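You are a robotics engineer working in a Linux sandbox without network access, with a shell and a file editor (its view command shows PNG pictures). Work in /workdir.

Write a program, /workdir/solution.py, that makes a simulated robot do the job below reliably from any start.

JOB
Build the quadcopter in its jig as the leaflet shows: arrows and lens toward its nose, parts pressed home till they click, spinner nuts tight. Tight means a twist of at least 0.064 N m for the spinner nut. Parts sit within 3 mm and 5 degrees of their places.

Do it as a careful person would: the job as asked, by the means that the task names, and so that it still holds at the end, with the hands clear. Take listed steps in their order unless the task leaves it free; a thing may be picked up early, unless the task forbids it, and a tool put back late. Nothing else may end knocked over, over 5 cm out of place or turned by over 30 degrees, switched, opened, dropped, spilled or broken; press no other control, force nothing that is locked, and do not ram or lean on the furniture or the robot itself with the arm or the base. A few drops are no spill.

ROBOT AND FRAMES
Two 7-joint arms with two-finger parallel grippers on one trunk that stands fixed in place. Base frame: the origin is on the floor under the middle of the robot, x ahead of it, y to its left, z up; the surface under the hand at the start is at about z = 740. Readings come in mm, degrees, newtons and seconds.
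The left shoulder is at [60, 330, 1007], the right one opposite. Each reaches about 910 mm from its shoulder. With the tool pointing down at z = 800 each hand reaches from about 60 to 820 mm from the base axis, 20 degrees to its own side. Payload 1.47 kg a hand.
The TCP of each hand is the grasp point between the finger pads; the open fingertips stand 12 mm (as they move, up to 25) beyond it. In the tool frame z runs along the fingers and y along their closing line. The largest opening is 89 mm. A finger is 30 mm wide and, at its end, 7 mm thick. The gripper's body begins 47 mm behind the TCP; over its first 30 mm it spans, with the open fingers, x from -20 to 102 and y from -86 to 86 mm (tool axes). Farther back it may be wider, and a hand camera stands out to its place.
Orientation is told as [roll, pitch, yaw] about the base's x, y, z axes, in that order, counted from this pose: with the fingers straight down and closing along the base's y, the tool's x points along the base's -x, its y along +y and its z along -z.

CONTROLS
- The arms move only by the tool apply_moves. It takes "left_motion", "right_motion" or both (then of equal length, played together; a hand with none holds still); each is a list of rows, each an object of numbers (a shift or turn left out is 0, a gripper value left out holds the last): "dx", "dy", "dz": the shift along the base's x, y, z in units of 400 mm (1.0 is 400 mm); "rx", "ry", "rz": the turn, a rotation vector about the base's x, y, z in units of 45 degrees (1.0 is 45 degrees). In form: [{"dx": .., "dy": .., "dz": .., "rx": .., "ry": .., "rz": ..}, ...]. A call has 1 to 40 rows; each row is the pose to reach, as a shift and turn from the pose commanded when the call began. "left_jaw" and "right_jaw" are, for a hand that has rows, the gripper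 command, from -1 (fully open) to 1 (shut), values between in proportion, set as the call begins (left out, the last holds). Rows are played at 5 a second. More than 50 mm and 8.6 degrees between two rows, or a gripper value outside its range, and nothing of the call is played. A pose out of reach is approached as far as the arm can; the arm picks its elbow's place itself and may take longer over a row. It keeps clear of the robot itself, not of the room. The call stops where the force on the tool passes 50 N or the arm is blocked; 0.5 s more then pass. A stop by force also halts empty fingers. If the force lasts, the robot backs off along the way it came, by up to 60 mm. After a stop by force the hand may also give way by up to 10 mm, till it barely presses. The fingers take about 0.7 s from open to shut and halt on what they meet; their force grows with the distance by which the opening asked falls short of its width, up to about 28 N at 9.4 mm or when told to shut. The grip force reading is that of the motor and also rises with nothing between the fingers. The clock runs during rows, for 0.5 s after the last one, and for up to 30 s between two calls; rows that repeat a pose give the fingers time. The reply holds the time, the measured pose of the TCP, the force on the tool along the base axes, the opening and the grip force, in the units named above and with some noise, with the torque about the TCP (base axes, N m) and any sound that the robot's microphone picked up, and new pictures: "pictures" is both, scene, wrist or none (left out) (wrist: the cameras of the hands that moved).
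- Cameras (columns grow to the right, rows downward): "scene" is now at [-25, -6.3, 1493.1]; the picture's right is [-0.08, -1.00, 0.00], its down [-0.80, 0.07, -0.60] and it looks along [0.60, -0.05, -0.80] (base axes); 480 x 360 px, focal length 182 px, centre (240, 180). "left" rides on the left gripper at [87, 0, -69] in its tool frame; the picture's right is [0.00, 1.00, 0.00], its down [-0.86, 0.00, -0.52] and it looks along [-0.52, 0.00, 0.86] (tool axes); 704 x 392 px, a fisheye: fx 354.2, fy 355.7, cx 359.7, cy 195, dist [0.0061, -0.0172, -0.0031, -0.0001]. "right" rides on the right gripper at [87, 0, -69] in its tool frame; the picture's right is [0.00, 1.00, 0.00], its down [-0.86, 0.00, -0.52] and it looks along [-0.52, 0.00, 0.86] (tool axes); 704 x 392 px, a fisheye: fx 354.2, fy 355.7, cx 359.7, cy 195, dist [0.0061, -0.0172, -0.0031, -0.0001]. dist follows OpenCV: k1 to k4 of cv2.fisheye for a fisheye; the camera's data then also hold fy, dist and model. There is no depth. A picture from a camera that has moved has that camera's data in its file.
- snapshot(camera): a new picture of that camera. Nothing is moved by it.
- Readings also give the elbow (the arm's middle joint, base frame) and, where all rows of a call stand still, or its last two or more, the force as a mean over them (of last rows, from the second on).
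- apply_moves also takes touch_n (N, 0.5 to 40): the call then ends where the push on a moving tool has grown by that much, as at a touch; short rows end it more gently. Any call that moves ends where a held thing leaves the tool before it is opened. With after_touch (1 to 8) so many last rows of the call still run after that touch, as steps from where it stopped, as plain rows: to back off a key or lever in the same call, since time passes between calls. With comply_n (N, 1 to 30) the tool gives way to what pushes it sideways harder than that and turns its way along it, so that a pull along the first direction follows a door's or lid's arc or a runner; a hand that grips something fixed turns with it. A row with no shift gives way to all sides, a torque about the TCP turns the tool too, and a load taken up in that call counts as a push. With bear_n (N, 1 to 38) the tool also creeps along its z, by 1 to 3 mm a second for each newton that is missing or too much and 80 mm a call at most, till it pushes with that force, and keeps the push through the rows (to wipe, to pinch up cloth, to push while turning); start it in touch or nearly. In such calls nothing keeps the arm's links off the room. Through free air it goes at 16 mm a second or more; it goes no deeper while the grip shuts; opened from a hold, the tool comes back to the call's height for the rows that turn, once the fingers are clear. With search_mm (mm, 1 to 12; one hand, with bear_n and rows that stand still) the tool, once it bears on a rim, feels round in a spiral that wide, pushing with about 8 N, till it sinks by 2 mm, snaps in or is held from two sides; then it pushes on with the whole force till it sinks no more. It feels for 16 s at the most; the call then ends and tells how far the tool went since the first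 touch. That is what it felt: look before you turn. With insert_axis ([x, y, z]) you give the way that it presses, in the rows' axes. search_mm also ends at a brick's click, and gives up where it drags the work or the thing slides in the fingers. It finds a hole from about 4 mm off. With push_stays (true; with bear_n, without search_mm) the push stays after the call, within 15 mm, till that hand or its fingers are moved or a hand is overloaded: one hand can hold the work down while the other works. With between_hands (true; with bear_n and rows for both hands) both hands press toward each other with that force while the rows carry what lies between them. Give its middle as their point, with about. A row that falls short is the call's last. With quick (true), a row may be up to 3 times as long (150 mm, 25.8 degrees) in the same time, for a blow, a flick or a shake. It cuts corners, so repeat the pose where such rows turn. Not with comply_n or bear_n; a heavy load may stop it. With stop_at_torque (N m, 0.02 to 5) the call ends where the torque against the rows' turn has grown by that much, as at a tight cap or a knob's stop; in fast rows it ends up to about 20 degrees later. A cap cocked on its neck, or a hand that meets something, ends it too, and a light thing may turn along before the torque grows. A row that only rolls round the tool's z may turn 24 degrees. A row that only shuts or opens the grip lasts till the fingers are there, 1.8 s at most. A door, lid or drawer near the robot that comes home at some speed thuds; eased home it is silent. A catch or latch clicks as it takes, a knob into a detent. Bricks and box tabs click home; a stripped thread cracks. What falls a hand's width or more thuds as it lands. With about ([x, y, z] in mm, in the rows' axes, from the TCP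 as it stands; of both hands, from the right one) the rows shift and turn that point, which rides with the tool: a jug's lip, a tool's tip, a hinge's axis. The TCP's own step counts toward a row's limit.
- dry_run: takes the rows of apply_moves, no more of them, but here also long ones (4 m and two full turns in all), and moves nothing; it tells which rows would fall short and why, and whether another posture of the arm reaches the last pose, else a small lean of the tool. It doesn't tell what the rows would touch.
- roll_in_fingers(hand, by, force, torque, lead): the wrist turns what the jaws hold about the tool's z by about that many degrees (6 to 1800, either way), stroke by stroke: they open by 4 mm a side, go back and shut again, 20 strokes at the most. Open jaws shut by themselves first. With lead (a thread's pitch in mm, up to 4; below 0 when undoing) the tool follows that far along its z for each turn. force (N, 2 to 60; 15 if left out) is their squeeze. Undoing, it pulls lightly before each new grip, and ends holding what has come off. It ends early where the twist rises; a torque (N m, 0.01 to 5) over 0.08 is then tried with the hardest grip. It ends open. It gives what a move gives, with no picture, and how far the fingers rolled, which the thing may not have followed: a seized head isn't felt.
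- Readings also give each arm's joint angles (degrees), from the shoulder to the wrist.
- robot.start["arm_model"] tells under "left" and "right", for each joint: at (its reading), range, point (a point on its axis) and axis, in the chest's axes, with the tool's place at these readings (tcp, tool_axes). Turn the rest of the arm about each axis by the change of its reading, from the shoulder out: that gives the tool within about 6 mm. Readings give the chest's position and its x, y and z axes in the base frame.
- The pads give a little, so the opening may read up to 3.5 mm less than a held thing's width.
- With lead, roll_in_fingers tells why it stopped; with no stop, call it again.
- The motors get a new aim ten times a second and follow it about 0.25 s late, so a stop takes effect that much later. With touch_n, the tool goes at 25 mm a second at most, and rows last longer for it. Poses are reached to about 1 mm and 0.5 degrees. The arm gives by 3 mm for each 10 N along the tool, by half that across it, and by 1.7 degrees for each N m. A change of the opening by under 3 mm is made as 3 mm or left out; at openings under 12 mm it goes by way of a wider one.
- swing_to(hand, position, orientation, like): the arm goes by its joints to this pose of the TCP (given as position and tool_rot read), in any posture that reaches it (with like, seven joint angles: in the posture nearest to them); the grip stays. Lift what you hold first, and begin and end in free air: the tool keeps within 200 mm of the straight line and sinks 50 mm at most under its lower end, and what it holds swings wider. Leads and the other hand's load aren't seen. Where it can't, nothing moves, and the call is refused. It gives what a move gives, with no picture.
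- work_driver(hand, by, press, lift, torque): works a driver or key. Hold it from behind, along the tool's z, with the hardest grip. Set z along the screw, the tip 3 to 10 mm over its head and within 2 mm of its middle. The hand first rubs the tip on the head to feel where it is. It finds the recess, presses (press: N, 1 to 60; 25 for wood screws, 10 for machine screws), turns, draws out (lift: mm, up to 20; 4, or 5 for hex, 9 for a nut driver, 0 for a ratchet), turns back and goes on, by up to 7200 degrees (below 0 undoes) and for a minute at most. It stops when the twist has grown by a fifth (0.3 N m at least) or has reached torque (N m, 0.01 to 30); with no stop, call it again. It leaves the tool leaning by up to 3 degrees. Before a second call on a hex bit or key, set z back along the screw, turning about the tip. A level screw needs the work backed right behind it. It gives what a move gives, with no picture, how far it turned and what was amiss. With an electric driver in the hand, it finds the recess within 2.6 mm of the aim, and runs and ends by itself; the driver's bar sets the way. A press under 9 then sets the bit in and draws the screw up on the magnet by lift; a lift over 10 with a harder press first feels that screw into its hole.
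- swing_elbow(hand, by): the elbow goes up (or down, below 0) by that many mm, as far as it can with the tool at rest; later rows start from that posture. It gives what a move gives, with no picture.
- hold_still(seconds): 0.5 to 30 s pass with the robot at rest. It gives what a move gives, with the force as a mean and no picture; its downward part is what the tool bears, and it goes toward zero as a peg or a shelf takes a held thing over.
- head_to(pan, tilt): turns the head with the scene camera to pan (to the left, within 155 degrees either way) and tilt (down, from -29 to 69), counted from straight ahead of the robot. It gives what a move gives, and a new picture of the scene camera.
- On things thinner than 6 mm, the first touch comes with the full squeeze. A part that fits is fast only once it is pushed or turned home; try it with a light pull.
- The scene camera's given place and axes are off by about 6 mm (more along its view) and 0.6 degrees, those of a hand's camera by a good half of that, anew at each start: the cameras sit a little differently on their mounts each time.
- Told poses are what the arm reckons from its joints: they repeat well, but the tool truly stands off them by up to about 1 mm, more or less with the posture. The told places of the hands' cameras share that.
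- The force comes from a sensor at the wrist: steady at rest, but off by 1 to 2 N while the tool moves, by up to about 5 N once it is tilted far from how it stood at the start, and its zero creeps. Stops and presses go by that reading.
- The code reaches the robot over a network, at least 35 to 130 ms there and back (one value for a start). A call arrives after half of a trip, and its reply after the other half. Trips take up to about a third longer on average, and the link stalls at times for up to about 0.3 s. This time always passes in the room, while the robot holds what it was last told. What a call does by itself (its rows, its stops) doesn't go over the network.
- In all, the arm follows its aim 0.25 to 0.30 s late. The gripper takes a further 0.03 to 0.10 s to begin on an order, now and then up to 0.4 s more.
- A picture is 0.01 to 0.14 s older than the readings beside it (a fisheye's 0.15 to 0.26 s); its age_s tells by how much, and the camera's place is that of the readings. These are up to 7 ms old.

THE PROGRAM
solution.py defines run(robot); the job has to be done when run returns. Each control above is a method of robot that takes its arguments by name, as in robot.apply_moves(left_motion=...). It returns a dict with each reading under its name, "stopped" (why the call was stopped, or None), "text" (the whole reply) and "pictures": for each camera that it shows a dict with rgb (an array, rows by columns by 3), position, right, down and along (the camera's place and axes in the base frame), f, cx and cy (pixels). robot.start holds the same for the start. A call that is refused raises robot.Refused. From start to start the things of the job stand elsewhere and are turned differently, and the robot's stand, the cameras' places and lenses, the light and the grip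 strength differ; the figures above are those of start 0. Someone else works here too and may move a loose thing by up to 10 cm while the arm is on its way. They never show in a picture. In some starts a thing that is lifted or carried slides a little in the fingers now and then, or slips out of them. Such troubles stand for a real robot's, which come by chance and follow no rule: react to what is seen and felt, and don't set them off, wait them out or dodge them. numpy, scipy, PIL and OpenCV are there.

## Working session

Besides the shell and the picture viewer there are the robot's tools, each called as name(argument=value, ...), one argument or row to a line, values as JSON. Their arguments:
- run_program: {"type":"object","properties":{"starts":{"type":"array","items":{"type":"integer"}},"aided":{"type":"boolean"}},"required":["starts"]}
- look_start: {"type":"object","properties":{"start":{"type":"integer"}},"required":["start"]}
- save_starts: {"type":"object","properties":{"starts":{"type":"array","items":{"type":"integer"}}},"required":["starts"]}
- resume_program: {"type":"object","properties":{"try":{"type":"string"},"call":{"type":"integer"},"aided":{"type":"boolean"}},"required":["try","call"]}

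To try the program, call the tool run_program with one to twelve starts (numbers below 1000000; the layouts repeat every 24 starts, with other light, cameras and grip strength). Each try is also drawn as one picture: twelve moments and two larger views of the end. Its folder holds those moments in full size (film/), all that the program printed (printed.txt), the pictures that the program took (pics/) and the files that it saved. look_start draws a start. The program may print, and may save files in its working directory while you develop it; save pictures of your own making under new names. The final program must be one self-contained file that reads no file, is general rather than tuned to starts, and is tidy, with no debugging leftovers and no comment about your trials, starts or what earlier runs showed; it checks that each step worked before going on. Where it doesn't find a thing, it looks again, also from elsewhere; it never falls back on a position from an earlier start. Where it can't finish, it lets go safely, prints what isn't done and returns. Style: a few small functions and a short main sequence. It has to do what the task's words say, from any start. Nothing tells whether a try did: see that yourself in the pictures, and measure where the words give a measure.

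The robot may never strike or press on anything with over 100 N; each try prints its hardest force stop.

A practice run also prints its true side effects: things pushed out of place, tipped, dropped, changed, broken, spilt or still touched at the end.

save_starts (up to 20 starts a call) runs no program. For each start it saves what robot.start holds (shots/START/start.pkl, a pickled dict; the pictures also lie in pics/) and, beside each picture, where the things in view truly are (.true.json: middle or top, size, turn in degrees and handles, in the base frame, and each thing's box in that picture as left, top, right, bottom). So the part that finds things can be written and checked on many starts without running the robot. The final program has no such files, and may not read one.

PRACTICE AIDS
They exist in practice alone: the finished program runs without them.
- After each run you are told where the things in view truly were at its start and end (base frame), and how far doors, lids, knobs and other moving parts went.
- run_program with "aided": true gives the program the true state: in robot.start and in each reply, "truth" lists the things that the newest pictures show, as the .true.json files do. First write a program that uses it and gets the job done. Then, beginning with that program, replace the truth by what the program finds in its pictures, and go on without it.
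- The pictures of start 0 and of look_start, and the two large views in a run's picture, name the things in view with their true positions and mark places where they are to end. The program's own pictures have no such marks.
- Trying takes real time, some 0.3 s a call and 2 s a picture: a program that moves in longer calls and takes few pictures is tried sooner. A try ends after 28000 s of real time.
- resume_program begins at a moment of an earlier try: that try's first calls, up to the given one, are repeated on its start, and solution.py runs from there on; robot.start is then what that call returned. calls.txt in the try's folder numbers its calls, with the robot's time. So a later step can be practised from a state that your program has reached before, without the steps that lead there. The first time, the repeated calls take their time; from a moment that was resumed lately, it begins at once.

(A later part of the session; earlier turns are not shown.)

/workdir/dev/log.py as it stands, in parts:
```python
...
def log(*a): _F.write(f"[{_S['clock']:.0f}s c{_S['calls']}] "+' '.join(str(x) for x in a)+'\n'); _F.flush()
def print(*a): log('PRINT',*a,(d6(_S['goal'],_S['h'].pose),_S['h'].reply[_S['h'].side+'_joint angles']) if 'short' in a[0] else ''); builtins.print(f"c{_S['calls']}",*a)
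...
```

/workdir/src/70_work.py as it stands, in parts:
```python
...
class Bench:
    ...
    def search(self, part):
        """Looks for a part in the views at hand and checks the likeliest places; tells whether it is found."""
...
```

```bash
cd /workdir; cat src/20_shapes.py src/40_vision.py
```

```text
# ---------------------------------------------------------------- shapes

def box(x, y, z):
    """The corners of a box. Each argument is a span, or a size that is centred on zero."""
    return np.array(list(product(*[(-s / 2, s / 2) if np.isscalar(s) else s for s in (x, y, z)])), float)


def lathe(*profile, x=0.0, y=0.0, sides=24):
    """The corners of a round body, from pairs of radius and height."""
    around = np.arange(sides) * 2 * np.pi / sides
    return np.array([(x + r * np.cos(a), y + r * np.sin(a), z) for r, z in profile for a in around])


def rod(radius, z0, z1, **where):
    return lathe((radius, z0), (radius, z1), **where)


def film(z):
    """The span of a mark that is painted on a face at this height."""
    return z - 0.2, z + 0.2


def along(a, b, pitch):
    n = max(1, round(np.linalg.norm(b - a) / pitch))
    return a + (b - a) * ((np.arange(n) + 0.5) / n)[:, None]


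class Solid:
    """A convex body of one colour. One without a colour only hides things and stands in the way."""

    def __init__(self, colour, corners):
        self.colour, self.hull = colour, ConvexHull(corners)
        self.corners = corners[self.hull.vertices]
        self.planes = np.unique(self.hull.equations.round(6), axis=0)
        self.middle = (corners.min(0) + corners.max(0)) / 2
        self.radius = np.linalg.norm(corners - self.middle, axis=1).max()
        self.painted = self.hull.volume < 0.21 * self.hull.area

    def edges(self, pitch):
        """Points along the edges, each with its tangent, the normals of its two faces and the way inward."""
        hull = self.hull
        for i, (corners, others) in enumerate(zip(hull.simplices, hull.neighbors)):
            for k, j in enumerate(others):
                n, m = hull.equations[i, :3], hull.equations[j, :3]
                if j > i and n @ m < 0.9999:
                    a, b = hull.points[np.delete(corners, k)]
                    if np.linalg.norm(b - a) > 0.5:
                        yield from ((p, unit(b - a), n, m, unit(self.middle - p)) for p in along(a, b, pitch))

    def skin(self, pitch):
        """Points spread evenly over the surface, each with its normal."""
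        a, b, c = self.hull.points[self.hull.simplices].transpose(1, 0, 2)
        area = np.cumsum(np.linalg.norm(np.cross(b - a, c - a), axis=1) / 2)
        k = np.arange(max(8, int(area[-1] / pitch ** 2))) + 0.5
        face = np.searchsorted(area, k / len(k) * area[-1])
        u, v = np.sqrt(k * 0.7549 % 1)[:, None], (k * 0.5698 % 1)[:, None]
        return np.stack([a[face] * (1 - u) + b[face] * u * (1 - v) + c[face] * u * v, self.hull.equations[face, :3]], 1)

    def hides(self, eye, points):
        """Which of the points lie behind or within this body, seen from the eye."""
        ray, to = points - eye, self.middle - eye
        hidden = (ray @ to) ** 2 > (to @ to - self.radius ** 2) * (ray * ray).sum(1)
        if hidden.any():
            rate = ray[hidden] @ self.planes[:, :3].T + 1e-9
            cut = -(self.planes[:, :3] @ eye + self.planes[:, 3] + 0.1) / rate
            hidden[hidden] = np.where(rate < 0, cut, 0).max(1) < np.where(rate > 0, np.minimum(cut, 1), 1).min(1)
        return hidden

    def depth(self, points):
        """How far within this body the points lie; below zero outside it."""
        return -(points @ self.planes[:, :3].T + self.planes[:, 3]).max(-1)


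class Shape:
    """A set of convex bodies, sampled to be compared with pictures and with the gripper."""

    def __init__(self, *bodies, pitch=1.5):
        self.solids = [Solid(*body) for body in bodies]
        self.corners = np.vstack([solid.corners for solid in self.solids])
        self.middle = (self.corners.min(0) + self.corners.max(0)) / 2
        self.radius = np.linalg.norm(self.corners - self.middle, axis=1).max()
        self.edges, self.edge_colours, self.painted = self.bare([np.array(list(s.edges(pitch))) for s in self.solids])
        self.skin, self.skin_colours, self.marks = self.bare([solid.skin(1.5 * pitch) for solid in self.solids])
        self.surface = np.vstack([self.edges[:, 0], self.skin[:, 0]])

    def bare(self, samples):
        """Those samples of the bodies that no other body covers, with their colours and whether they are paint."""
        owner = np.repeat(np.arange(len(samples)), [len(rows) for rows in samples])
        rows = np.concatenate(samples)
        bare = np.all([(owner == k) | (solid.depth(rows[:, 0]) < 0.01) for k, solid in enumerate(self.solids)], 0)
        colours = np.array([COLOURS.index(solid.colour) if solid.colour else -1 for solid in self.solids])
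        return rows[bare], colours[owner[bare]], np.array([solid.painted for solid in self.solids])[owner[bare]]

    def hides(self, eye, points):
        return np.any([solid.hides(eye, points) for solid in self.solids], 0)

    def outline(self, eye):
        """The edges that show from the eye: points, tangents, ways inward, colours, and whether the colour ends."""
        points, tangents, n, m, inward = self.edges.transpose(1, 0, 2)
        sight = unit(eye - points)
        a, b, sharp = dot(sight, n)[:, 0], dot(sight, m)[:, 0], dot(n, m) < 0.6
        shows = ((a * b < 0) | (sharp[:, 0] & (a > 0.15) & (b > 0.15))) & (self.edge_colours >= 0)
        shows[shows] = ~self.hides(eye, points[shows])
        tangents = np.where(sharp, tangents, unit(np.cross(n + m, sight)))
        return [rows[shows] for rows in (points, tangents, inward, self.edge_colours, (a * b < 0) | self.painted)]

    def faces(self, eye):
        """The points of the skin that show from the eye, their normals, colours, and whether they belong to a mark."""
        points, normals = self.skin.transpose(1, 0, 2)
        shows = (dot(unit(eye - points), normals)[:, 0] > 0.3) & (self.skin_colours >= 0)
        shows[shows] = ~self.hides(eye, points[shows])
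        return [rows[shows] for rows in (points, normals, self.skin_colours, self.marks)]


# ---------------------------------------------------------------- pictures

EDGE_MAPS = len(COLOURS)
BEARINGS = 12
CHROMA = np.float32([[1, 0], [-0.5, 0.866], [-0.5, -0.866]])
WARM = np.float32([0.8, 0.6])


def ramp(value, low, high):
    return np.clip((value - low) / (high - low), 0, 1)


def blur(image, sigma):
    return cv2.GaussianBlur(image, (0, 0), sigma)


def disc(size):
    return cv2.getStructuringElement(cv2.MORPH_ELLIPSE, (size, size))


def tint_of(rgb):
    """Colour without brightness, as two values whose angle is the hue."""
    return rgb @ CHROMA / (rgb.sum(-1, keepdims=True) + 6)


def slopes(image):
    return [cv2.Sobel(image, cv2.CV_32F, *order, scale=1 / 8) for order in ((1, 0), (0, 1))]


def table_colour(rgb, cast):
    """For each pixel, the colour that the bare table has around it."""
    small = cv2.resize(rgb, None, fx=0.25, fy=0.25, interpolation=cv2.INTER_AREA)
    tint, steep = tint_of(small / cast), np.hypot(*slopes(np.log(small.sum(2) + 20)))
    plain = np.exp(-dot(tint, tint) / 0.05 ** 2 - (steep[..., None] / 0.06) ** 2) * (small.sum(2, keepdims=True) > 120)
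    layers = np.dstack([small * plain, plain]).astype(np.float32)
    layers = blur(layers, 4) + 0.1 * blur(layers, 14) + 1e-3 * np.float32([*cast * np.median(small), 1])
    return cv2.resize(layers[..., :3] / layers[..., 3:], rgb.shape[1::-1])


def colour_maps(rgb):
    """How well each pixel matches each of the colours; the picture is given as a multiple of the table's."""
    tint, level = tint_of(blur(rgb, 0.7) * 120), rgb.mean(2)
    saturation, hue = cv2.cartToPolar(tint[..., 0], tint[..., 1], angleInDegrees=True)
    for middle, tolerance, least in HUES.values():
        match = ramp(abs((hue - middle + 180) % 360 - 180), 1.6 * tolerance, 0.6 * tolerance)
        yield match * ramp(saturation, 0.5 * least, 1.2 * least) * ramp(level, 0.08, 0.2)
    cool = -tint @ WARM
    neutral = ramp(saturation, 0.24, 0.16) * ramp(abs(tint @ (WARM[::-1] * (1, -1))), 0.07, 0.035)
    yield ramp(level, 0.55, 0.35) * ramp(saturation * level, 0.11, 0.06)
    yield neutral * ramp(cool, 0.01, 0.06)
    yield neutral * ramp(cool + 0.12 * np.maximum(level - 1, 0), 0, 0.05) * ramp(level, 0.4, 0.55)
    yield neutral * ramp(cool + 0.08 * abs(level - 0.9), 0, 0.04) * ramp(level, 0.3, 0.5)
    yield from [neutral * ramp(cool + 0.1 * np.maximum(level - 1, 0), 0.003, 0.035) * ramp(level, 0.3, 0.5)] * 2
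    yield np.maximum(ramp(saturation, 0.14, 0.24), ramp(level, 0.35, 0.2))
    yield blur(cv2.dilate(ramp(level - blur(level, 3), 0.12, 0.25) * ramp(level, 1.05, 1.25), disc(11)), 1.5)
    yield ramp(level, 0.9, 0.6)
    yield ramp(abs(level - blur(level, 1.5)) / (level + 1e-3), 0.02, 0.1)
    yield np.ones_like(level)


def edge_maps(rgb):
    """How strong an edge each pixel has, for each bearing of its normal."""
    gx, gy = slopes(np.dstack([np.log(rgb.mean(2) + 15), 2.5 * tint_of(blur(rgb, 0.7) + 8)]))
    xx, xy, yy = (blur(dot(a, b)[..., 0], 0.8) for a, b in ((gx, gx), (gx, gy), (gy, gy)))
    for a in np.arange(BEARINGS) * 2 * np.pi / BEARINGS:
        energy = np.maximum((xx - yy) * float(np.cos(a)) + 2 * xy * float(np.sin(a)) - 0.5 * (xx + yy), 0) * 2
        yield np.sqrt(energy) / (np.sqrt(xx + yy) + 0.035)


class View:
    """A picture of a hand camera, with the means to compare it with shapes."""

    def __init__(self, hand, picture, opening):
        self.hand, self.picture, self.opening = hand, picture, opening
        self.told = camera_pose(picture)
        self.size = np.array(picture["rgb"].shape[1::-1])
        self.rgb = blur(picture["rgb"].astype(np.float32), 0.65)
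        self.clear = np.zeros(self.size[::-1], np.uint8)
        cv2.circle(self.clear, (int(picture["cx"]), int(picture["cy"])), 345, 1, -1)
        self.clear[[0, -1]] = self.clear[:, [0, -1]] = 0
        fingers = [box(*spans) for spans in gripper_boxes(opening)[:8]]
        self.clear = self.masked([(hand.offset @ self.told @ inverse(hand.lens), corners) for corners in fingers])

    @property
    def camera(self):
        return self.hand.offset @ self.told @ self.hand.mount

    @cached_property
    def maps(self):
        layers = chain(colour_maps(self.rgb / table_colour(self.rgb, self.hand.cast)), edge_maps(self.rgb))
        return np.array([(255 * layer).astype(np.uint8) for layer in layers]) * self.clear

    @cached_property
    def plain(self):
        """The pixels that are smooth and of the table's colour."""
        tint = tint_of(blur(self.rgb, 1.2) / self.hand.cast)
        return (dot(tint, tint)[..., 0] < 0.09 ** 2) & (tint @ WARM > -0.035) & (self.maps[EDGE_MAPS:].max(0) < 110)

    def masked(self, bodies):
        """The mask of usable pixels, less those that show these bodies, each given as a pose and its corners."""
        mask = self.clear.copy()
        for pose, corners in bodies:
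            cv2.fillConvexPoly(mask, cv2.convexHull(self.pixels(pose, corners).round().astype(np.int32)), 0)
        return np.minimum(self.clear, cv2.erode(mask | (1 - self.clear), np.ones((5, 5), np.uint8)))

    def without(self, things):
        """This view, blind where it shows one of the things."""
        view = copy(self)
        view.clear = self.masked([(thing.pose, solid.corners) for thing in things for solid in thing.shape.solids])
        view.maps, view.plain = self.maps, self.plain
        return view

    def bare(self):
        """The pixels that belong to a wide stretch of bare table."""
        stretches = ndimage.label(cv2.erode(self.plain * self.clear, disc(9)))[0]
        wide = (np.bincount(stretches.ravel())[stretches] > 6000) & (stretches > 0)
        return cv2.dilate(wide.astype(np.uint8), disc(11)) * self.clear

    def pixels(self, pose, points):
        """Where the points of a thing at this pose lie in the picture."""
        lens = self.picture
        x, y, z = np.moveaxis(carry(inverse(self.camera) @ pose, points), -1, 0)
        off = np.hypot(x, y) + 1e-9
        a = np.minimum(np.arctan2(off, z), 1.4)
        scale = a * np.polyval([*lens["dist"][::-1], 1], a * a) / off
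        return np.stack([lens["cx"] + lens["f"] * scale * x, lens["cy"] + lens["fy"] * scale * y], -1)

    def eye(self, pose):
        return (inverse(pose) @ self.camera)[:3, 3]

    def range_to(self, points):
        return np.linalg.norm(points - self.camera[:3, 3], axis=-1)

    def cells(self, pixels):
        return tuple(np.clip(pixels[..., k] + 0.5, 0, self.size[k] - 1).astype(np.int32) for k in (1, 0))

    def sample(self, mask, pixels):
        return mask[self.cells(pixels)]

    def read(self, maps, pixels):
        """The values of these maps at these pixels, from 0 to 1; zero where the view is blind."""
        cells = self.cells(pixels)
        return self.maps[(maps, *cells)] * self.clear[cells] / 255

    def shows(self, pose, points):
        return self.sample(self.clear, self.pixels(pose, points)) > 0

    def outline(self, shape, pose):
        """The edges to expect: points, pixels, outward normals, colours, and whether the colour ends there."""
        rows = shape.outline(self.eye(pose))
        shown = self.shows(pose, rows[0])
        points, tangents, inward, colours, ends = (column[shown] for column in rows)
        pixels = self.pixels(pose, points)
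        normals = unit(self.pixels(pose, points + 0.1 * tangents) - pixels)[:, ::-1] * (1, -1)
        normals *= np.where(dot(normals, self.pixels(pose, points + 0.1 * inward) - pixels) > 0, -1, 1)
        return points, pixels, normals, colours, ends

    def template(self, shape, pose):
        """What to expect of a shape here: pixels, the map to read at each and its weight; and the share that shows."""
        outline, faces = self.outline(shape, pose)[1:], shape.faces(self.eye(pose))
        shown = self.shows(pose, faces[0])
        if shown.sum() < 5 or outline[-1].sum() < 5:
            return np.zeros((0, 2)), np.zeros(0, int), np.zeros(0), 0
        terms = (self.mirror_terms if shape is NUT else self.paint_terms)(shape, pose, outline, [rows[shown] for rows in faces])
        rows = [(at[weights != 0], np.broadcast_to(maps, len(at))[weights != 0], weights[weights != 0]) for at, maps, weights in terms]
        return *(np.concatenate(column) for column in zip(*rows)), shown.mean()

    def paint_terms(self, shape, pose, outline, faces):
        """What speaks for a painted thing: its edges, each of its colours, and marks that stand out from the ground colour."""
        (rim, outward, colours, ends), (points, _, paint, marks) = outline, faces
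        skin, ground = self.pixels(pose, points), COLOURS.index(shape.solids[0].colour)
        evenly = lambda shares: shares / max(shares.sum(), 2)
        yield rim, edge_map(outward), 0.5 * evenly(1 + ends)
        yield rim + 3.5 * outward, colours, -0.3 * evenly(ends)
        yield skin, paint, 0.5 * evenly(np.bincount(paint)[paint] ** -0.5)
        for colour in set(paint[marks]) if ground in paint else []:
            yield skin, ground, 0.2 * evenly(paint == ground) - 0.2 * evenly(marks & (paint == colour))

    def mirror_terms(self, _, pose, outline, faces):
        """What speaks for a polished nut, whose looks depend on whether a spot mirrors the ceiling or the table."""
        (rim, outward, _, ends), (points, normals, paint, hole) = outline, faces
        skin, sight = self.pixels(pose, points), unit(self.eye(pose) - points)
        rise, seen = (2 * dot(sight, normals) * normals - sight) @ pose[2, :3], dot(sight, normals)[:, 0]
        dome, flat, lit = paint == COLOURS.index("chrome"), normals[:, 2] < -0.5, ramp(rise, 0.1, 0.8)
        step = outward * self.picture["f"] / self.range_to(pose[:3, 3])
        zones = {name: (rim + far * step, which / ends.sum())
                 for name, far, which in (("rim", 0, ends), ("seam", 0, ~ends), ("near", 2, ends), ("far", 6, ends))}
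        for name, which in (("ribs", ~dome & ~flat), ("lit ribs", ~dome * ~flat * lit), ("dome", dome), ("lit dome", dome * lit),
                            ("base", flat & ~hole), ("hole", hole), ("underside", ~hole * ramp(rise, 0, -0.4))):
            zones[name] = skin, seen * which / np.sqrt(seen.sum() * (seen @ which) + 1e-6)
        axis = np.diff(self.pixels(pose, [(0, 0, 0), (0, 0, 1)]), axis=0)
        edges = {"edge": edge_map(outward), "lengthwise": edge_map(axis[:, ::-1] * (1, -1))}
        for name, (pixels, shares) in zones.items():
            for look, weight in NUT_LOOKS[name].items():
                yield pixels, edges[look] if look in edges else COLOURS.index(look), weight * shares

    def edges(self, shape, pose, reach):
        """For points of the outline, the likeliest edge within reach: points, pixels found, normals and weights."""
        points, pixels, normals, colours, ends = self.outline(shape, pose)
        if len(points) < 8:
            return points, pixels, normals, np.zeros(len(points))
        offsets = np.arange(-2 * reach - 2, 2 * reach + 2.1, 0.5)
        line = pixels[:, None] + normals[:, None] * offsets[:, None]
        strip = sum(cv2.remap(self.rgb, np.float32(line + normals[:, None, ::-1] * (side, -side)), None,
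                              cv2.INTER_CUBIC, borderMode=cv2.BORDER_REPLICATE) for side in (-1.3, 0, 1.3)) / 3
        step = np.linalg.norm((strip[:, 2:] - strip[:, :-2]) @ np.c_[np.full(3, 0.33), 0.8 * CHROMA], axis=2)
        step /= strip.mean((1, 2))[:, None] + 15
        before, here, after, line, offsets = step[:, :-2], step[:, 1:-1], step[:, 2:], line[:, 2:-2], offsets[2:-2]
        inner, outer = (self.read(colours[:, None], line + side * normals[:, None]) for side in (-2.2, 2.2))
        merit = (here >= before) * (here > after) * here / (here + 0.05) * (0.25 + 0.75 * inner)
        merit *= np.where(ends[:, None], 1 - 0.6 * outer, 0.2 + 0.5 * outer) * self.sample(self.clear, line)
        best = np.arange(len(points)), (merit * np.exp(-(offsets / reach) ** 2 / 2)).argmax(1)
        finer = 0.25 * np.clip((before - after) / (before - 2 * here + after - 1e-6), -1, 1)[best]
        spacing = min(1, 150 / self.range_to(carry(pose, shape.middle)))
        return points, line[best] + normals * finer[:, None], normals, merit[best] * spacing


def edge_map(normals):
    return EDGE_MAPS + np.round(np.arctan2(normals[:, 1], normals[:, 0]) * BEARINGS / np.pi).astype(int) % BEARINGS


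def nearest(views, point, count=3):
    """The views that show this point best."""
    merit = lambda view: view.shows(LEVEL, point + box(20, 20, 10)).mean() / view.range_to(point)
    return [view for view in sorted(views, key=merit, reverse=True)[:count] if merit(view)]


# ---------------------------------------------------------------- fitting shapes to pictures

ON_TABLE = (6, 6, 1e-3, 1e-3, 1e-3, 12)
ANYHOW = (6, 6, 3, 6, 6, 12)


def likeness(views, shape, pose, offsets=np.zeros((1, 3))):
    """How well the views agree with the shape at this pose, for each offset of it: about 0 to 1."""
    middle = carry(pose, shape.middle)
    total, weight, closest = np.zeros(len(offsets)), 0, min([view.range_to(middle) for view in views], default=1)
    for view in views:
        pixels, layers, weights, share = view.template(shape, pose)
        share *= (closest / view.range_to(middle)) ** 2
        moved = view.pixels(LEVEL, middle + offsets) - view.pixels(LEVEL, middle)
        total += share * (view.read(layers, pixels + moved[:, None]) @ weights)
        weight += share
    return total / max(weight, 0.3)


def scan(views, shape, poses, reach, axes=np.eye(3)[:2]):
    """For each pose, the best place for the shape within reach along two axes: (likeness, pose), best first."""
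    line = np.linspace(-reach, reach, 2 * int(min(8, np.ceil(reach / 1.2))) + 1)
    offsets = np.array(list(product(line, line))) @ axes
    scores = [likeness(views, shape, pose, offsets) for pose in poses]
    return ranked((score.max(), shift(*offsets[score.argmax()]) @ pose) for score, pose in zip(scores, poses))


def ranked(fits):
    return sorted(fits, key=lambda fit: -fit[0])


def adjust(views, shape, place, spread, reaches=(4, 2.5, 1.5, 1, 1), starts=None):
    """The values for which place(values) best lays the shape's outline on edges; each stays within about its spread."""
    spread = np.array(spread, float)
    values = np.zeros(len(spread))
    for reach in reaches:
        found = [view.edges(shape, pose, reach) for view, pose in zip(views, starts or [place(values)] * len(views))]
        starts, weights = None, np.concatenate([rows[3] for rows in found])

        def misses(trial):
            pose = place(trial)
            return np.concatenate([dot(view.pixels(pose, points) - pixels, normals)[:, 0]
                                   for view, (points, pixels, normals, _) in zip(views, found)])

        miss = misses(values)
        slope = np.column_stack([(misses(values + 1e-3 * step) - miss) / 1e-3 for step in np.diag(spread)])
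        change = np.zeros(len(spread))
        for width in (4 * reach, reach, 0.6 * reach, 0.6 * reach):
            trust = weights / (1 + ((miss + slope @ change) / width) ** 2) / max(1, reach) ** 2
            change = -np.linalg.solve(slope.T * trust @ slope + np.eye(len(spread)), slope.T * trust @ miss + values / spread)
        values = values + change * spread
    return values


def nudge(pose, pivot, values, axes=LEVEL):
    """The pose shifted by the first three values and turned about a point of its own by the last three, in these axes."""
    about, basis = carry(pose, pivot), axes[:3, :3]
    return shift(*about + basis @ values[:3]) @ turn(*basis @ values[3:6]) @ shift(*-about) @ pose


def refine(views, shape, pose, spread=ON_TABLE, axes=LEVEL):
    place = lambda values: nudge(pose, shape.middle, values, axes)
    return place(adjust(views, shape, place, spread))


def climb(views, shape, pose):
    """The pose after tilting and lifting it, by ever smaller steps, wherever that makes it agree better."""
    ways = np.diag([0, 0, 0.3, 1, 1, 1])[1:]
    for size in (24, 16, 12, 8, 5):
        pose = scan(views, shape, [nudge(pose, shape.middle, size * way) for way in (*ways, *-ways[1:])], size / 3)[0][1]
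    return pose


def best_fit(views, shape, poses, reach, spread=ON_TABLE, leaning=False):
    """The pose near one of these that agrees best with the views, as (likeness, pose). It may lean if need be."""
    fits = []
    for _, rough in scan(views, shape, poses, reach)[:3] if views else []:
        near = scan(views, shape, [nudge(rough, shape.middle, (0, 0, 0, 0, 0, a)) for a in (-4, 0, 4)], 2.4)[0][1]
        fits.append((0, refine(views, shape, near, spread)))
        if leaning:
            fits.append((0.04, refine(views, shape, climb(views, shape, rough), ANYHOW)))
    return ranked([(likeness(views, shape, pose)[0] - doubt, pose) for doubt, pose in fits] + [(0, poses[0])])[0]
```

View /workdir/v/a.png

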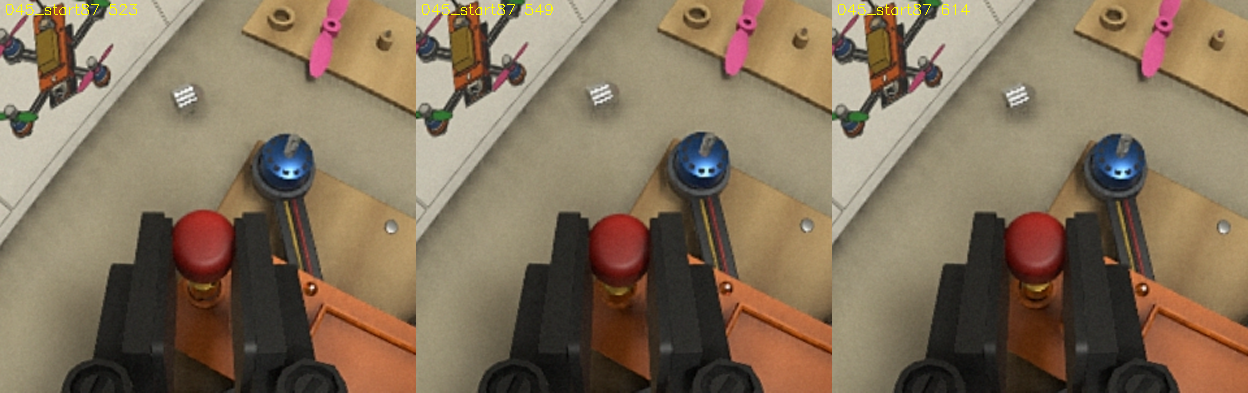

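```bash
cd /workdir; dev/lg 045_start87 505 630 190 | grep -v "\] frame \[" | head -70
```

```text
c505] examine True antenna@[416.5 38.7 746.9] tilt86 0.72 
c505] INSTALL antenna@[416.5 38.7 746.9] tilt86 seat [-67.5 0 58.5] call 503
c505] move fit antenna@[416.5 38.7 746.9] tilt86 right lean 26>60 w16 cost1.8 end [682.6 -79 797.7] tilt0 tip [-0.1 0 44.2]
c511] sight [-0.1 0 0 0 0 -0.2] 0.73 antenna@[416.4 38.8 746.9] tilt86 
c516] feel False [403.6 61.4 771.1] F[-1 -0.1 0.1] w25.6
c517] close True 16.0 [403.6 61.5 771.1] F[-1 -0.3 0.2] w15.6
c529] feel True [402.9 61 770.8] F[-1.5 -0.8 1.8] w15.2
c530] withdraw; from aim [6.1 -11.9 -26.8]
c532] set True antenna@[415.6 39.9 746.9] tilt86 0.77 rival 0.77 
c532] PRINT Trying the antenna again: it has slid in the fingers 
c532] INSTALL antenna@[415.6 39.9 746.9] tilt86 seat [-67.5 0 58.5] call 530
c532] move fit antenna@[415.6 39.9 746.9] tilt86 right lean 26>60 w16 cost2.1 end [682.6 -79 797.7] tilt0 tip [-0.1 0 44.2]
c537] sight [0.1 -0.1 0 0 0 0 ] 0.77 antenna@[415.7 39.7 746.9] tilt86 
c542] feel False [402.9 62.3 771.1] F[-0.8 -0.4 0.3] w26.0
c543] close True 16.0 [402.8 62.4 771.1] F[-0.9 -0.4 0.2] w15.2
c549] in hand [1.5 0.5 1 0.1 2.2 0.3] 0.65 rival 0.53 [682.3 -80 845.8] 
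c554] feel True [672.4 -62.8 864.1] F[-0.5 -0.7 0.2] w15.2
c556] press ([12], np.float64(4.1)) {'search_mm': 4} False (16, np.float64(5.9)) [674 -66.4 860.8] F[0.6 0.1 5.6] w15.2
c557] STOP right the held thing left the tool; the commanded pose is now the [677.8 -75.3 839.2] [-1.2 -0.8 -1.1] 0.0
c558] press ([12], np.float64(4.1)) {'search_mm': 4} False (16, np.float64(-1.1)) [678.7 -74.7 828.9] F[-1 -0.3 4.2] w0.0
c562] press ((16, 20, 24), np.float64(4.1)) {} False (28, np.float64(28.3)) [677.4 -72.4 827.2] F[-1.3 -0.4 5.8] w0.0
c563] PRINT Trying the antenna again: it did not go into its seat 
c576] examine True antenna@[761.6 -138.8 746.9] tilt86 0.69 
c576] INSTALL antenna@[761.6 -138.8 746.9] tilt86 seat [-67.5 0 58.5] call 574
c576] move set_down antenna@[761.6 -138.8 746.9] tilt86 right lean 6>6 w16 cost1.9 end [427.4 8.6 744.9] tilt86 tip [5.8 0 54.1]
c579] sight [0.4 -0.9 0 0 0 -0.5] 0.78 antenna@[762 -139.5 746.9] tilt86 
c584] feel False [734 -138.7 768 ] F[-0.8 -0.1 0.6] w25.6
c585] close True 16.0 [734 -138.7 768.1] F[-0.6 -0.2 0.8] w16.0
c592] feel False [384.2 45.3 767.5] F[-1.2 -0.5 2.7] w16.0
c593] withdraw; from aim [-347.2 183.9 -31.3]
c595] set True antenna@[406.5 27.5 746.9] tilt86 0.77 rival 0.77 truth[405 29 747] yaw41.0 tilt86
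c595] INSTALL antenna@[406.5 27.5 746.9] tilt86 seat [-67.5 0 58.5] call 593
c595] move fit antenna@[406.5 27.5 746.9] tilt86 right lean 26>60 w16 cost1.8 end [682.6 -79 797.7] tilt0 tip [-0.1 0 44.2]
c599] sight [-3 3.3 0 0 0 -0.3] 0.77 antenna@[403.5 30.9 746.9] tilt86 
c599] PRINT Trying the antenna again: it has shifted 
c599] INSTALL antenna@[403.5 30.9 746.9] tilt86 seat [-67.5 0 58.5] call 597
c599] move fit antenna@[403.5 30.9 746.9] tilt86 right lean 26>60 w16 cost2.1 end [682.6 -79 797.7] tilt0 tip [-0.1 0 44.2]
c602] sight [-0.1 -0.2 0 0 0 -0.1] 0.77 antenna@[403.4 30.7 746.9] tilt86 
c607] feel False [383.1 47.3 769.8] F[-1 -0.2 0.2] w26.4
c608] close True 16.0 [383.1 47.5 770.8] F[-0.4 -0.5 2.3] w15.2
c614] in hand [0.7 0 -0.1 0 -0.2 0.2] 0.57 rival 0.64 [682.7 -79.7 845.2] 
c616] feel True [671.1 -60.9 860.7] F[-1.4 -0.3 -1.2] w15.2
c618] press ([12], np.float64(-0.9)) {'search_mm': 4} False (11, np.float64(8.7)) [669.7 -60.4 855.7] F[-1.6 -2 2.4] w15.2
c619] heard snap
c620] press ((16, 20, 24), np.float64(-0.9)) {} True (15, np.float64(14.0)) [671.1 -60 854.4] F[-0.2 -1.1 0.9] w15.2
c620] withdraw; from aim [0.6 1.6 -8.6]
c622] INSTALL battery@[433.5 -80.3 750.9] tilt0 seat [6 0 58.5] call 620
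c622] move fit battery@[433.5 -80.3 750.9] tilt0 left lean 0>0 w28 cost1.2 end [609.1 -79 797.8] tilt0 tip [0 0 6]
c629] sight [-0.2 -0.1 0 0 0 0.4] 0.91 battery@[433.3 -80.4 750.9] tilt0 
```

```bash
cd /workdir; for s in 73 76; do echo == $s; grep -n "PRINT\|REFUSED" runs/045_start$s/log.txt | cut -c1-260 | head -14; done
```

```text
== 73
85:[541s c223] PRINT Trying the motor again: it does not lie where it was expected. 
134:[738s c345] PRINT Trying the flight controller again: it has slid in the fingers. 
367:[1853s c989]   REFUSED apply_moves row 3 steps farther than a row can; nothing moved 0 0
368:[1853s c989] PRINT Trying the nut again: a move was refused: row 3 steps farther than a row can; nothing moved. 
377:[2073s c1100] PRINT Trying the nut again: the nut was not found. 
386:[2236s c1170] PRINT Trying the nut again: it does not lie where it was expected. 
395:[2443s c1276] PRINT Trying the nut again: the nut was not found. 
405:[2661s c1378] PRINT Trying the nut again: the nut was not found. 
414:[2815s c1450] PRINT Trying the nut again: it does not lie where it was expected. 
422:[2945s c1510] PRINT Trying the nut again: it does not lie where it was expected. 
430:[3170s c1624] PRINT Trying the nut again: the nut was not found. 
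441:[3414s c1733] PRINT Trying the nut again: the nut was not found. 
449:[3643s c1848] PRINT Trying the nut again: the nut was not found. 
458:[3881s c1961] PRINT Trying the nut again: the nut was not found. 
== 76
59:[365s c141] PRINT Trying the motor again: it has shifted. 
94:[476s c210] PRINT Trying the motor again: it has shifted. 
102:[497s c223] PRINT Trying the motor again: it slipped out of the fingers. 
116:[566s c261] PRINT Trying the motor again: it has shifted. 
295:[1286s c669] PRINT Trying the green propeller again: the right arm falls short of its aim. (array([-0.1, -0.9, -1.2,  0.1,  0.1,  0.2]), [5.3, 15.9, -1.5, 126.9, 0.8, 37.2, 85.0])
366:[1644s c884] PRINT Trying the nut again: the right arm falls short of its aim. (array([-0.7,  1.1,  0.9, -0. ,  0.2, -0. ]), [15.0, 41.5, 1.3, 77.6, -0.9, 61.2, -14.3])
373:[1871s c1001] PRINT Trying the nut again: the nut was not found. 
394:[2236s c1185] PRINT Trying the nut again: it has shifted. 
398:[2242s c1188] PRINT Trying the nut again: it has shifted. 
424:[2448s c1297] PRINT Trying the nut again: it does not lie where it was expected. 
429:[2467s c1306] PRINT Trying the nut again: it has shifted. 
441:[2509s c1329] PRINT Trying the nut again: it has shifted. 
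464:[2659s c1406]   REFUSED apply_moves row 3 steps farther than a row can; nothing moved 0 0
465:[2659s c1406] PRINT Trying the nut again: a move was refused: row 3 steps farther than a row can; nothing moved. 
```

```bash
cd /workdir; cat > dev/q8.py <<'E'
import re,glob,sys,numpy as np,collections
rows=collections.defaultdict(list)
num=lambda s:np.array([float(x) for x in re.findall(r'-?\d+\.?\d*',s)])
for f in sorted(sum([glob.glob(f'runs/{r}_*/log.txt') for r in sys.argv[1:]],[])):
    cur=None
    for l in open(f):
        m=re.search(r'move fit ([a-z ]+)@.*lean (\d+)>(\d+)',l)
        if m: cur=dict(kind=m[1],lean=int(m[3]),f=f,closed=False,feel=None,last=None,ih=None,srch=0); continue
        if not cur: continue
        if 'close True' in l: cur['closed']=True
        elif 'in hand' in l: cur['ih']=re.search(r'\] (\d\.\d\d) rival (-?\d\.\d\d)',l).groups()
        elif ' feel ' in l and cur['closed'] and cur['feel'] is None: cur['feel']=num(l.split('feel')[1])[:3]; cur['last']=cur['feel']
        elif ' press ' in l and cur['feel'] is not None: cur['last']=num(l.split('] F[')[0].split('[')[-1]); cur['srch']+='search' in l
        elif 'withdraw; from aim' in l and cur['feel'] is not None:
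            d=num(l.split('aim')[1]); goal=cur['last']-d
            if abs(d[:2]).max()<12: rows[cur['kind']].append((cur['feel'][2]-goal[2]+3,np.hypot(*d[:2]),cur['lean'],cur['srch'],cur['ih'],cur['f'][5:16]))
            cur=None
for k,v in rows.items():
    a=np.array([r[:4] for r in v]); print(f'{k:18}',len(v),'touch-entry top',np.sort(a[:,0])[-4:].round(1),'lateral top',np.sort(a[:,1])[-4:].round(1),'searches',np.bincount(a[:,3].astype(int)))
print([(round(r[0],1),r[4]) for r in rows['antenna']])
E
python dev/q8.py 041 042 044 045; grep -c "has slid" runs/04[45]_*/log.txt | tr '\n' ' '; grep -h "has slid" runs/04[45]_*/log.txt | sed 's/.*Trying the //' | sort | uniq -c
```

```text
motor              98 touch-entry top [-0.9 -0.8  0.2  0.4] lateral top [2.3 2.3 3.3 3.4] searches [74 23  1]
speed controller   24 touch-entry top [-18.1 -16.9   1.    1.2] lateral top [1.2 1.3 1.7 2. ] searches [22  2]
flight controller  24 touch-entry top [-7.5 -3.7  0.8  1.2] lateral top [1.3 1.6 2.2 3.1] searches [21  3]
receiver           24 touch-entry top [-1.4 -1.4 -1.3 -1.3] lateral top [1.6 2.1 2.1 2.6] searches [16  8]
camera             22 touch-entry top [-2.2 -1.  -0.9 -0.9] lateral top [1.9 1.9 2.2 2.3] searches [18  4]
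deck               22 touch-entry top [-6.2 -6.  -3.9 -1. ] lateral top [1.6 1.7 2.2 2.4] searches [21  1]
puck               22 touch-entry top [-1.6 -1.4 -0.9 -0.4] lateral top [1.9 1.9 2.1 2.6] searches [19  3]
antenna            24 touch-entry top [-1.6 -0.7  0.7  2.7] lateral top [ 6.1 12.9 13.4 13.5] searches [14  9  1]
battery            20 touch-entry top [-2.7 -1.9 -1.6 -1. ] lateral top [1.4 1.7 1.8 2.3] searches [19  1]
pink propeller     42 touch-entry top [0.8 0.8 1.  1.1] lateral top [ 3.4  4.8  8.9 10.4] searches [20 22]
green propeller    40 touch-entry top [0.7 0.8 0.9 1.2] lateral top [ 2.9  3.   4.1 11.2] searches [23 16  1]
nut                65 touch-entry top [1.3 1.4 1.7 3.3] lateral top [ 4.3  4.4  5.6 10.1] searches [31 34]
[(np.float64(-4.0), ('0.63', '0.73')), (np.float64(-24.5), None), (np.float64(-24.1), None), (np.float64(-2.3), ('0.73', '0.72')), (np.float64(-3.4), ('0.56', '0.49')), (np.float64(-4.9), ('0.67', '0.66')), (np.float64(-5.2), ('0.63', '0.38')), (np.float64(-5.6), ('0.70', '0.60')), (np.float64(-4.3), ('0.62', '0.51')), (np.float64(-6.6), ('0.65', '0.65')), (np.float64(-0.7), ('0.62', '0.52')), (np.float64(-2.1), ('0.73', '0.73')), (np.float64(-6.1), ('0.62', '0.59')), (np.float64(-4.6), ('0.50', '0.42')), (np.float64(-1.6), ('0.72', '0.57')), (np.float64(-6.1), ('0.76', '0.71')), (np.float64(-2.0), ('0.61', '0.60')), (np.float64(-1.9), ('0.59', '0.56')), (np.float64(-6.1), ('0.68', '0.54')), (np.float64(2.7), ('0.56', '0.52')), (np.float64(-1.8), ('0.76', '0.67')), (np.float64(-2.4), ('0.62', '0.46')), (np.float64(-23.8), None), (np.float64(0.7), ('0.57', '0.64'))]
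runs/044_start60/log.txt:0 runs/044_start61/log.txt:0 runs/044_start63/log.txt:0 runs/044_start65/log.txt:0 runs/044_start66/log.txt:0 runs/044_start67/log.txt:1 runs/044_start69/log.txt:0 runs/044_start70/log.txt:0 runs/045_start72/log.txt:0 runs/045_start73/log.txt:1 runs/045_start74/log.txt:0 runs/045_start75/log.txt:0 runs/045_start76/log.txt:0 runs/045_start77/log.txt:0 runs/045_start78/log.txt:0 runs/045_start87/log.txt:1       2 antenna again: it has slid in the fingers. 
      1 flight controller again: it has slid in the fingers. 
```

```bash
cd /workdir; cat >> dev/q8.py <<'E'
for k,v in rows.items():
    for r in v:
        if r[1]>4 or r[0]>1.5: print(k,np.round(r[:4],1),r[4:])
E
python dev/q8.py 041 042 044 045 | tail -n +14; grep -h "in hand" runs/04[45]_*/log.txt | wc -l; grep -h "PRINT Trying" runs/04[45]_*/log.txt | sed 's/.*Trying the //; s/ (array.*//' | sort | uniq -c | sort -rn | head -40
```

```text
antenna [-24.5  13.5  60.    0. ] (None, '041_start20')
antenna [-24.1  12.9  60.    0. ] (None, '041_start20')
antenna [-0.7  6.1 60.   1. ] (('0.62', '0.52'), '044_start66')
antenna [-2.   5.1 40.   1. ] (('0.61', '0.60'), '045_start74')
antenna [ 2.7  3.3 60.   2. ] (('0.56', '0.52'), '045_start76')
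antenna [-23.8  13.4  60.    0. ] (None, '045_start87')
pink propeller [0.5 4.8 0.  1. ] (('0.70', '0.48'), '045_start74')
pink propeller [-26.1  10.4  20.    0. ] (None, '045_start74')
pink propeller [ 0.6  8.9 15.   1. ] (('0.69', '0.64'), '045_start74')
green propeller [ 0.6 11.2  5.   2. ] (('0.65', '0.60'), '045_start74')
green propeller [1.2 4.1 0.  1. ] (('0.66', '0.63'), '045_start74')
nut [0.6 4.3 0.  1. ] (None, '041_start20')
nut [ 3.3  2.3 20.   1. ] (None, '042_start43')
nut [-11.1  10.1   0.    0. ] (None, '044_start65')
nut [ 1.7  5.6 10.   1. ] (None, '044_start69')
nut [0.2 4.4 5.  1. ] (None, '045_start76')
256
     40 nut again: it has shifted. 
     21 nut again: no way to grip it was found. 
     16 antenna again: no way to grip it was found. 
     14 nut again: the nut was not found. 
     12 pink propeller again: no way to grip it was found. 
     11 motor again: it has shifted. 
      9 nut again: it does not lie where it was expected. 
      6 pink propeller again: the fingers did not get hold of it. 
      6 motor again: no clear way was found for the right hand. 
      6 antenna again: it has shifted. 
      5 motor again: it does not lie where it was expected. 
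      3 nut again: no clear way was found for the right hand. 
      3 motor again: it slipped out of the fingers. 
      2 nut again: the fingers did not get hold of it. 
      2 nut again: a move was refused: row 3 steps farther than a row can; nothing moved. 
      2 antenna again: it has slid in the fingers. 
      1 receiver again: it did not go into its seat. 
      1 pink propeller again: no hand can get at it. 
      1 pink propeller again: no clear way was found for the right hand. 
      1 pink propeller again: it is not to be seen in its seat. 
      1 nut again: the right arm falls short of its aim.
      1 nut again: the left arm was stopped: stopped in row 9 (left hand): the held thing left the tool; the commanded pose is now the measured one. 
      1 nut again: the left arm was stopped: stopped in row 6 (left hand): the held thing left the tool; the commanded pose is now the measured one. 
      1 nut again: the left arm falls short of its aim.
      1 nut again: it slipped out of the fingers. 
      1 nut again: it is not to be seen in its seat. 
      1 motor again: the right arm falls short of its aim.
      1 motor again: the left arm falls short of its aim.
      1 green propeller again: the right arm falls short of its aim.
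      1 green propeller again: the fingers did not get hold of it. 
      1 green propeller again: it is not to be seen in its seat. 
      1 flight controller again: the left arm falls short of its aim.
      1 flight controller again: it has slid in the fingers. 
      1 flight controller again: it does not lie where it was expected. 
      1 camera again: it does not lie where it was expected. 
      1 antenna again: it is not to be seen in its seat. 
      1 antenna again: it did not go into its seat. 
```

```bash
cd /workdir; for f in runs/04[45]_*/log.txt; do echo $f $(grep -c "nut again: it has shifted" $f) $(grep -c "nut again: no way" $f) $(grep -c "nut again: it does not lie" $f) $(grep -c "has shifted" $f) $(tail -1 $f | cut -c1-60); done; grep -B1 "nut again: it has shifted" runs/045_start{72,75,77,78,87}/log.txt runs/044_start{60,61,66,67}/log.txt | grep sight | cut -c6-200
```

```text
runs/044_start60/log.txt 3 0 0 3 [1973s c1103] END real 1865 cpu 194 pics 105 MB 489
runs/044_start61/log.txt 0 0 0 0 [2303s c1251] END real 2068 cpu 221 pics 132 MB 433
runs/044_start63/log.txt 0 0 0 0 [996s c520] END real 1096 cpu 201 pics 89 MB 458
runs/044_start65/log.txt 1 9 2 1 [2100s c1083] END real 1910 cpu 365 pics 179 MB 601
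runs/044_start66/log.txt 3 0 1 3 [2359s c1298] END real 2220 cpu 210 pics 130 MB 451
runs/044_start67/log.txt 2 0 0 2 [2005s c1117] END real 1922 cpu 187 pics 105 MB 428
runs/044_start69/log.txt 6 7 1 6 [2394s c1244] END real 2130 cpu 387 pics 208 MB 641
runs/044_start70/log.txt 13 0 0 13 [1764s c970] END real 1670 cpu 197 pics 109 MB 439
runs/045_start72/log.txt 0 0 0 1 [2258s c1245] END real 2596 cpu 284 pics 116 MB 450
runs/045_start73/log.txt 0 0 4 0 [4739s c2391] END real 4559 cpu 1026 pics 520 MB 760
runs/045_start74/log.txt 0 0 0 7 [2196s c1085] END real 2445 cpu 430 pics 167 MB 524
runs/045_start75/log.txt 6 0 0 8 [2469s c1391] END real 2700 cpu 305 pics 156 MB 555
runs/045_start76/log.txt 4 5 1 7 [4329s c2199] END real 4326 cpu 849 pics 397 MB 710
runs/045_start77/log.txt 0 0 0 1 [2232s c1144] END real 2559 cpu 280 pics 112 MB 475
runs/045_start78/log.txt 2 0 0 2 [2277s c1179] END real 2619 cpu 278 pics 110 MB 476
runs/045_start87/log.txt 0 0 0 3 [2357s c1268] END real 2691 cpu 294 pics 122 MB 434
045_start75/log.txt-[1645s c917]   sight [-3.  -1.9 -0.   0.  -0.  13.6] 0.65 nut@[427.5 333.8 747.8] tilt90 truth[428. 337. 748.] yaw-179.0 tilt87
045_start75/log.txt-[1651s c922]   sight [  2.7   0.9  -0.   -0.   -0.  -10.6] 0.84 nut@[428.5 334.2 747.8] tilt90 truth[428. 337. 748.] yaw-179.0 tilt87
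045_start75/log.txt-[1656s c927]   sight [  2.    0.1  -0.   -0.    0.  -12.8] 0.73 nut@[428.4 334.1 747.8] tilt90 truth[428. 337. 748.] yaw-179.0 tilt87
045_start75/log.txt-[1876s c1046]   sight [-0.3 -1.8 -0.  -0.  -0.  14.2] 0.70 nut@[ 701.7 -184.8  747.8] tilt90 truth[ 704. -185.  748.] yaw-12.0 tilt90
045_start75/log.txt-[1919s c1072]   sight [-5.  -0.3  0.   0.  -0.  -0.7] 0.63 nut@[409.8 -20.5 747.8] tilt90 truth[415. -19. 748.] yaw90.0 tilt90
045_start75/log.txt-[1928s c1078]   sight [ 3.3  2.7  0.  -0.   0.  -3. ] 0.80 nut@[413.1 -18.3 747.8] tilt90 truth[415. -19. 748.] yaw90.0 tilt90
045_start78/log.txt-[1471s c746]   sight [-1.5 -3.9 -0.  -0.   0.   4.2] 0.67 nut@[ 485.8 -346.5  747.8] tilt90 truth[ 487. -345.  748.] yaw161.0 tilt87
045_start78/log.txt-[1475s c749]   sight [  2.4   0.1  -0.   -0.    0.  -12.6] 0.66 nut@[ 486.2 -345.9  747.8] tilt90 truth[ 487. -345.  748.] yaw161.0 tilt87
044_start60/log.txt-[1400s c787]   sight [-10.3  -0.3  -0.   -0.    0.  178.3] 0.78 nut@[ 787.1 -155.8  747.8] tilt90 truth[ 778. -156.  748.] yaw-176.0 tilt90
044_start60/log.txt-[1409s c791]   sight [  9.    1.5   0.    0.    0.  178.1] 0.78 nut@[ 777.5 -155.3  747.8] tilt90 truth[ 778. -156.  748.] yaw-176.0 tilt90
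044_start60/log.txt-[1781s c997]   sight [   6.6  -10.3   -0.     0.    -0.  -173.5] 0.67 nut@[ 469.2 -329.4  747.8] tilt90 truth[ 468. -328.  748.] yaw123.0 tilt90
044_start66/log.txt-[1824s c984]   sight [-4.1  8.2  0.  -0.  -0.   4.7] 0.74 nut@[405.4   5.3 749.3] tilt0 truth[410.   3. 750.] yaw83.0 tilt180
044_start66/log.txt-[1950s c1062]   sight [ 10.9   8.9  -0.    0.    0.  179. ] 0.70 nut@[716.  159.9 747.8] tilt90 truth[719. 163. 748.] yaw-51.0 tilt90
044_start66/log.txt-[1958s c1067]   sight [-10.8  -8.1  -0.    0.    0.  179.9] 0.91 nut@[719.3 163.9 747.8] tilt90 truth[719. 163. 748.] yaw-51.0 tilt90
044_start67/log.txt-[1454s c811]   sight [-0.7  0.8 -0.  -0.   0.  12.7] 0.67 nut@[ 724.2 -393.   747.8] tilt90 truth[ 726. -394.  748.] yaw73.0 tilt90
044_start67/log.txt-[1459s c814]   sight [  0.6   0.1  -0.    0.   -0.  -10.7] 0.76 nut@[ 726.5 -393.3  747.8] tilt90 truth[ 726. -394.  748.] yaw73.0 tilt90
```

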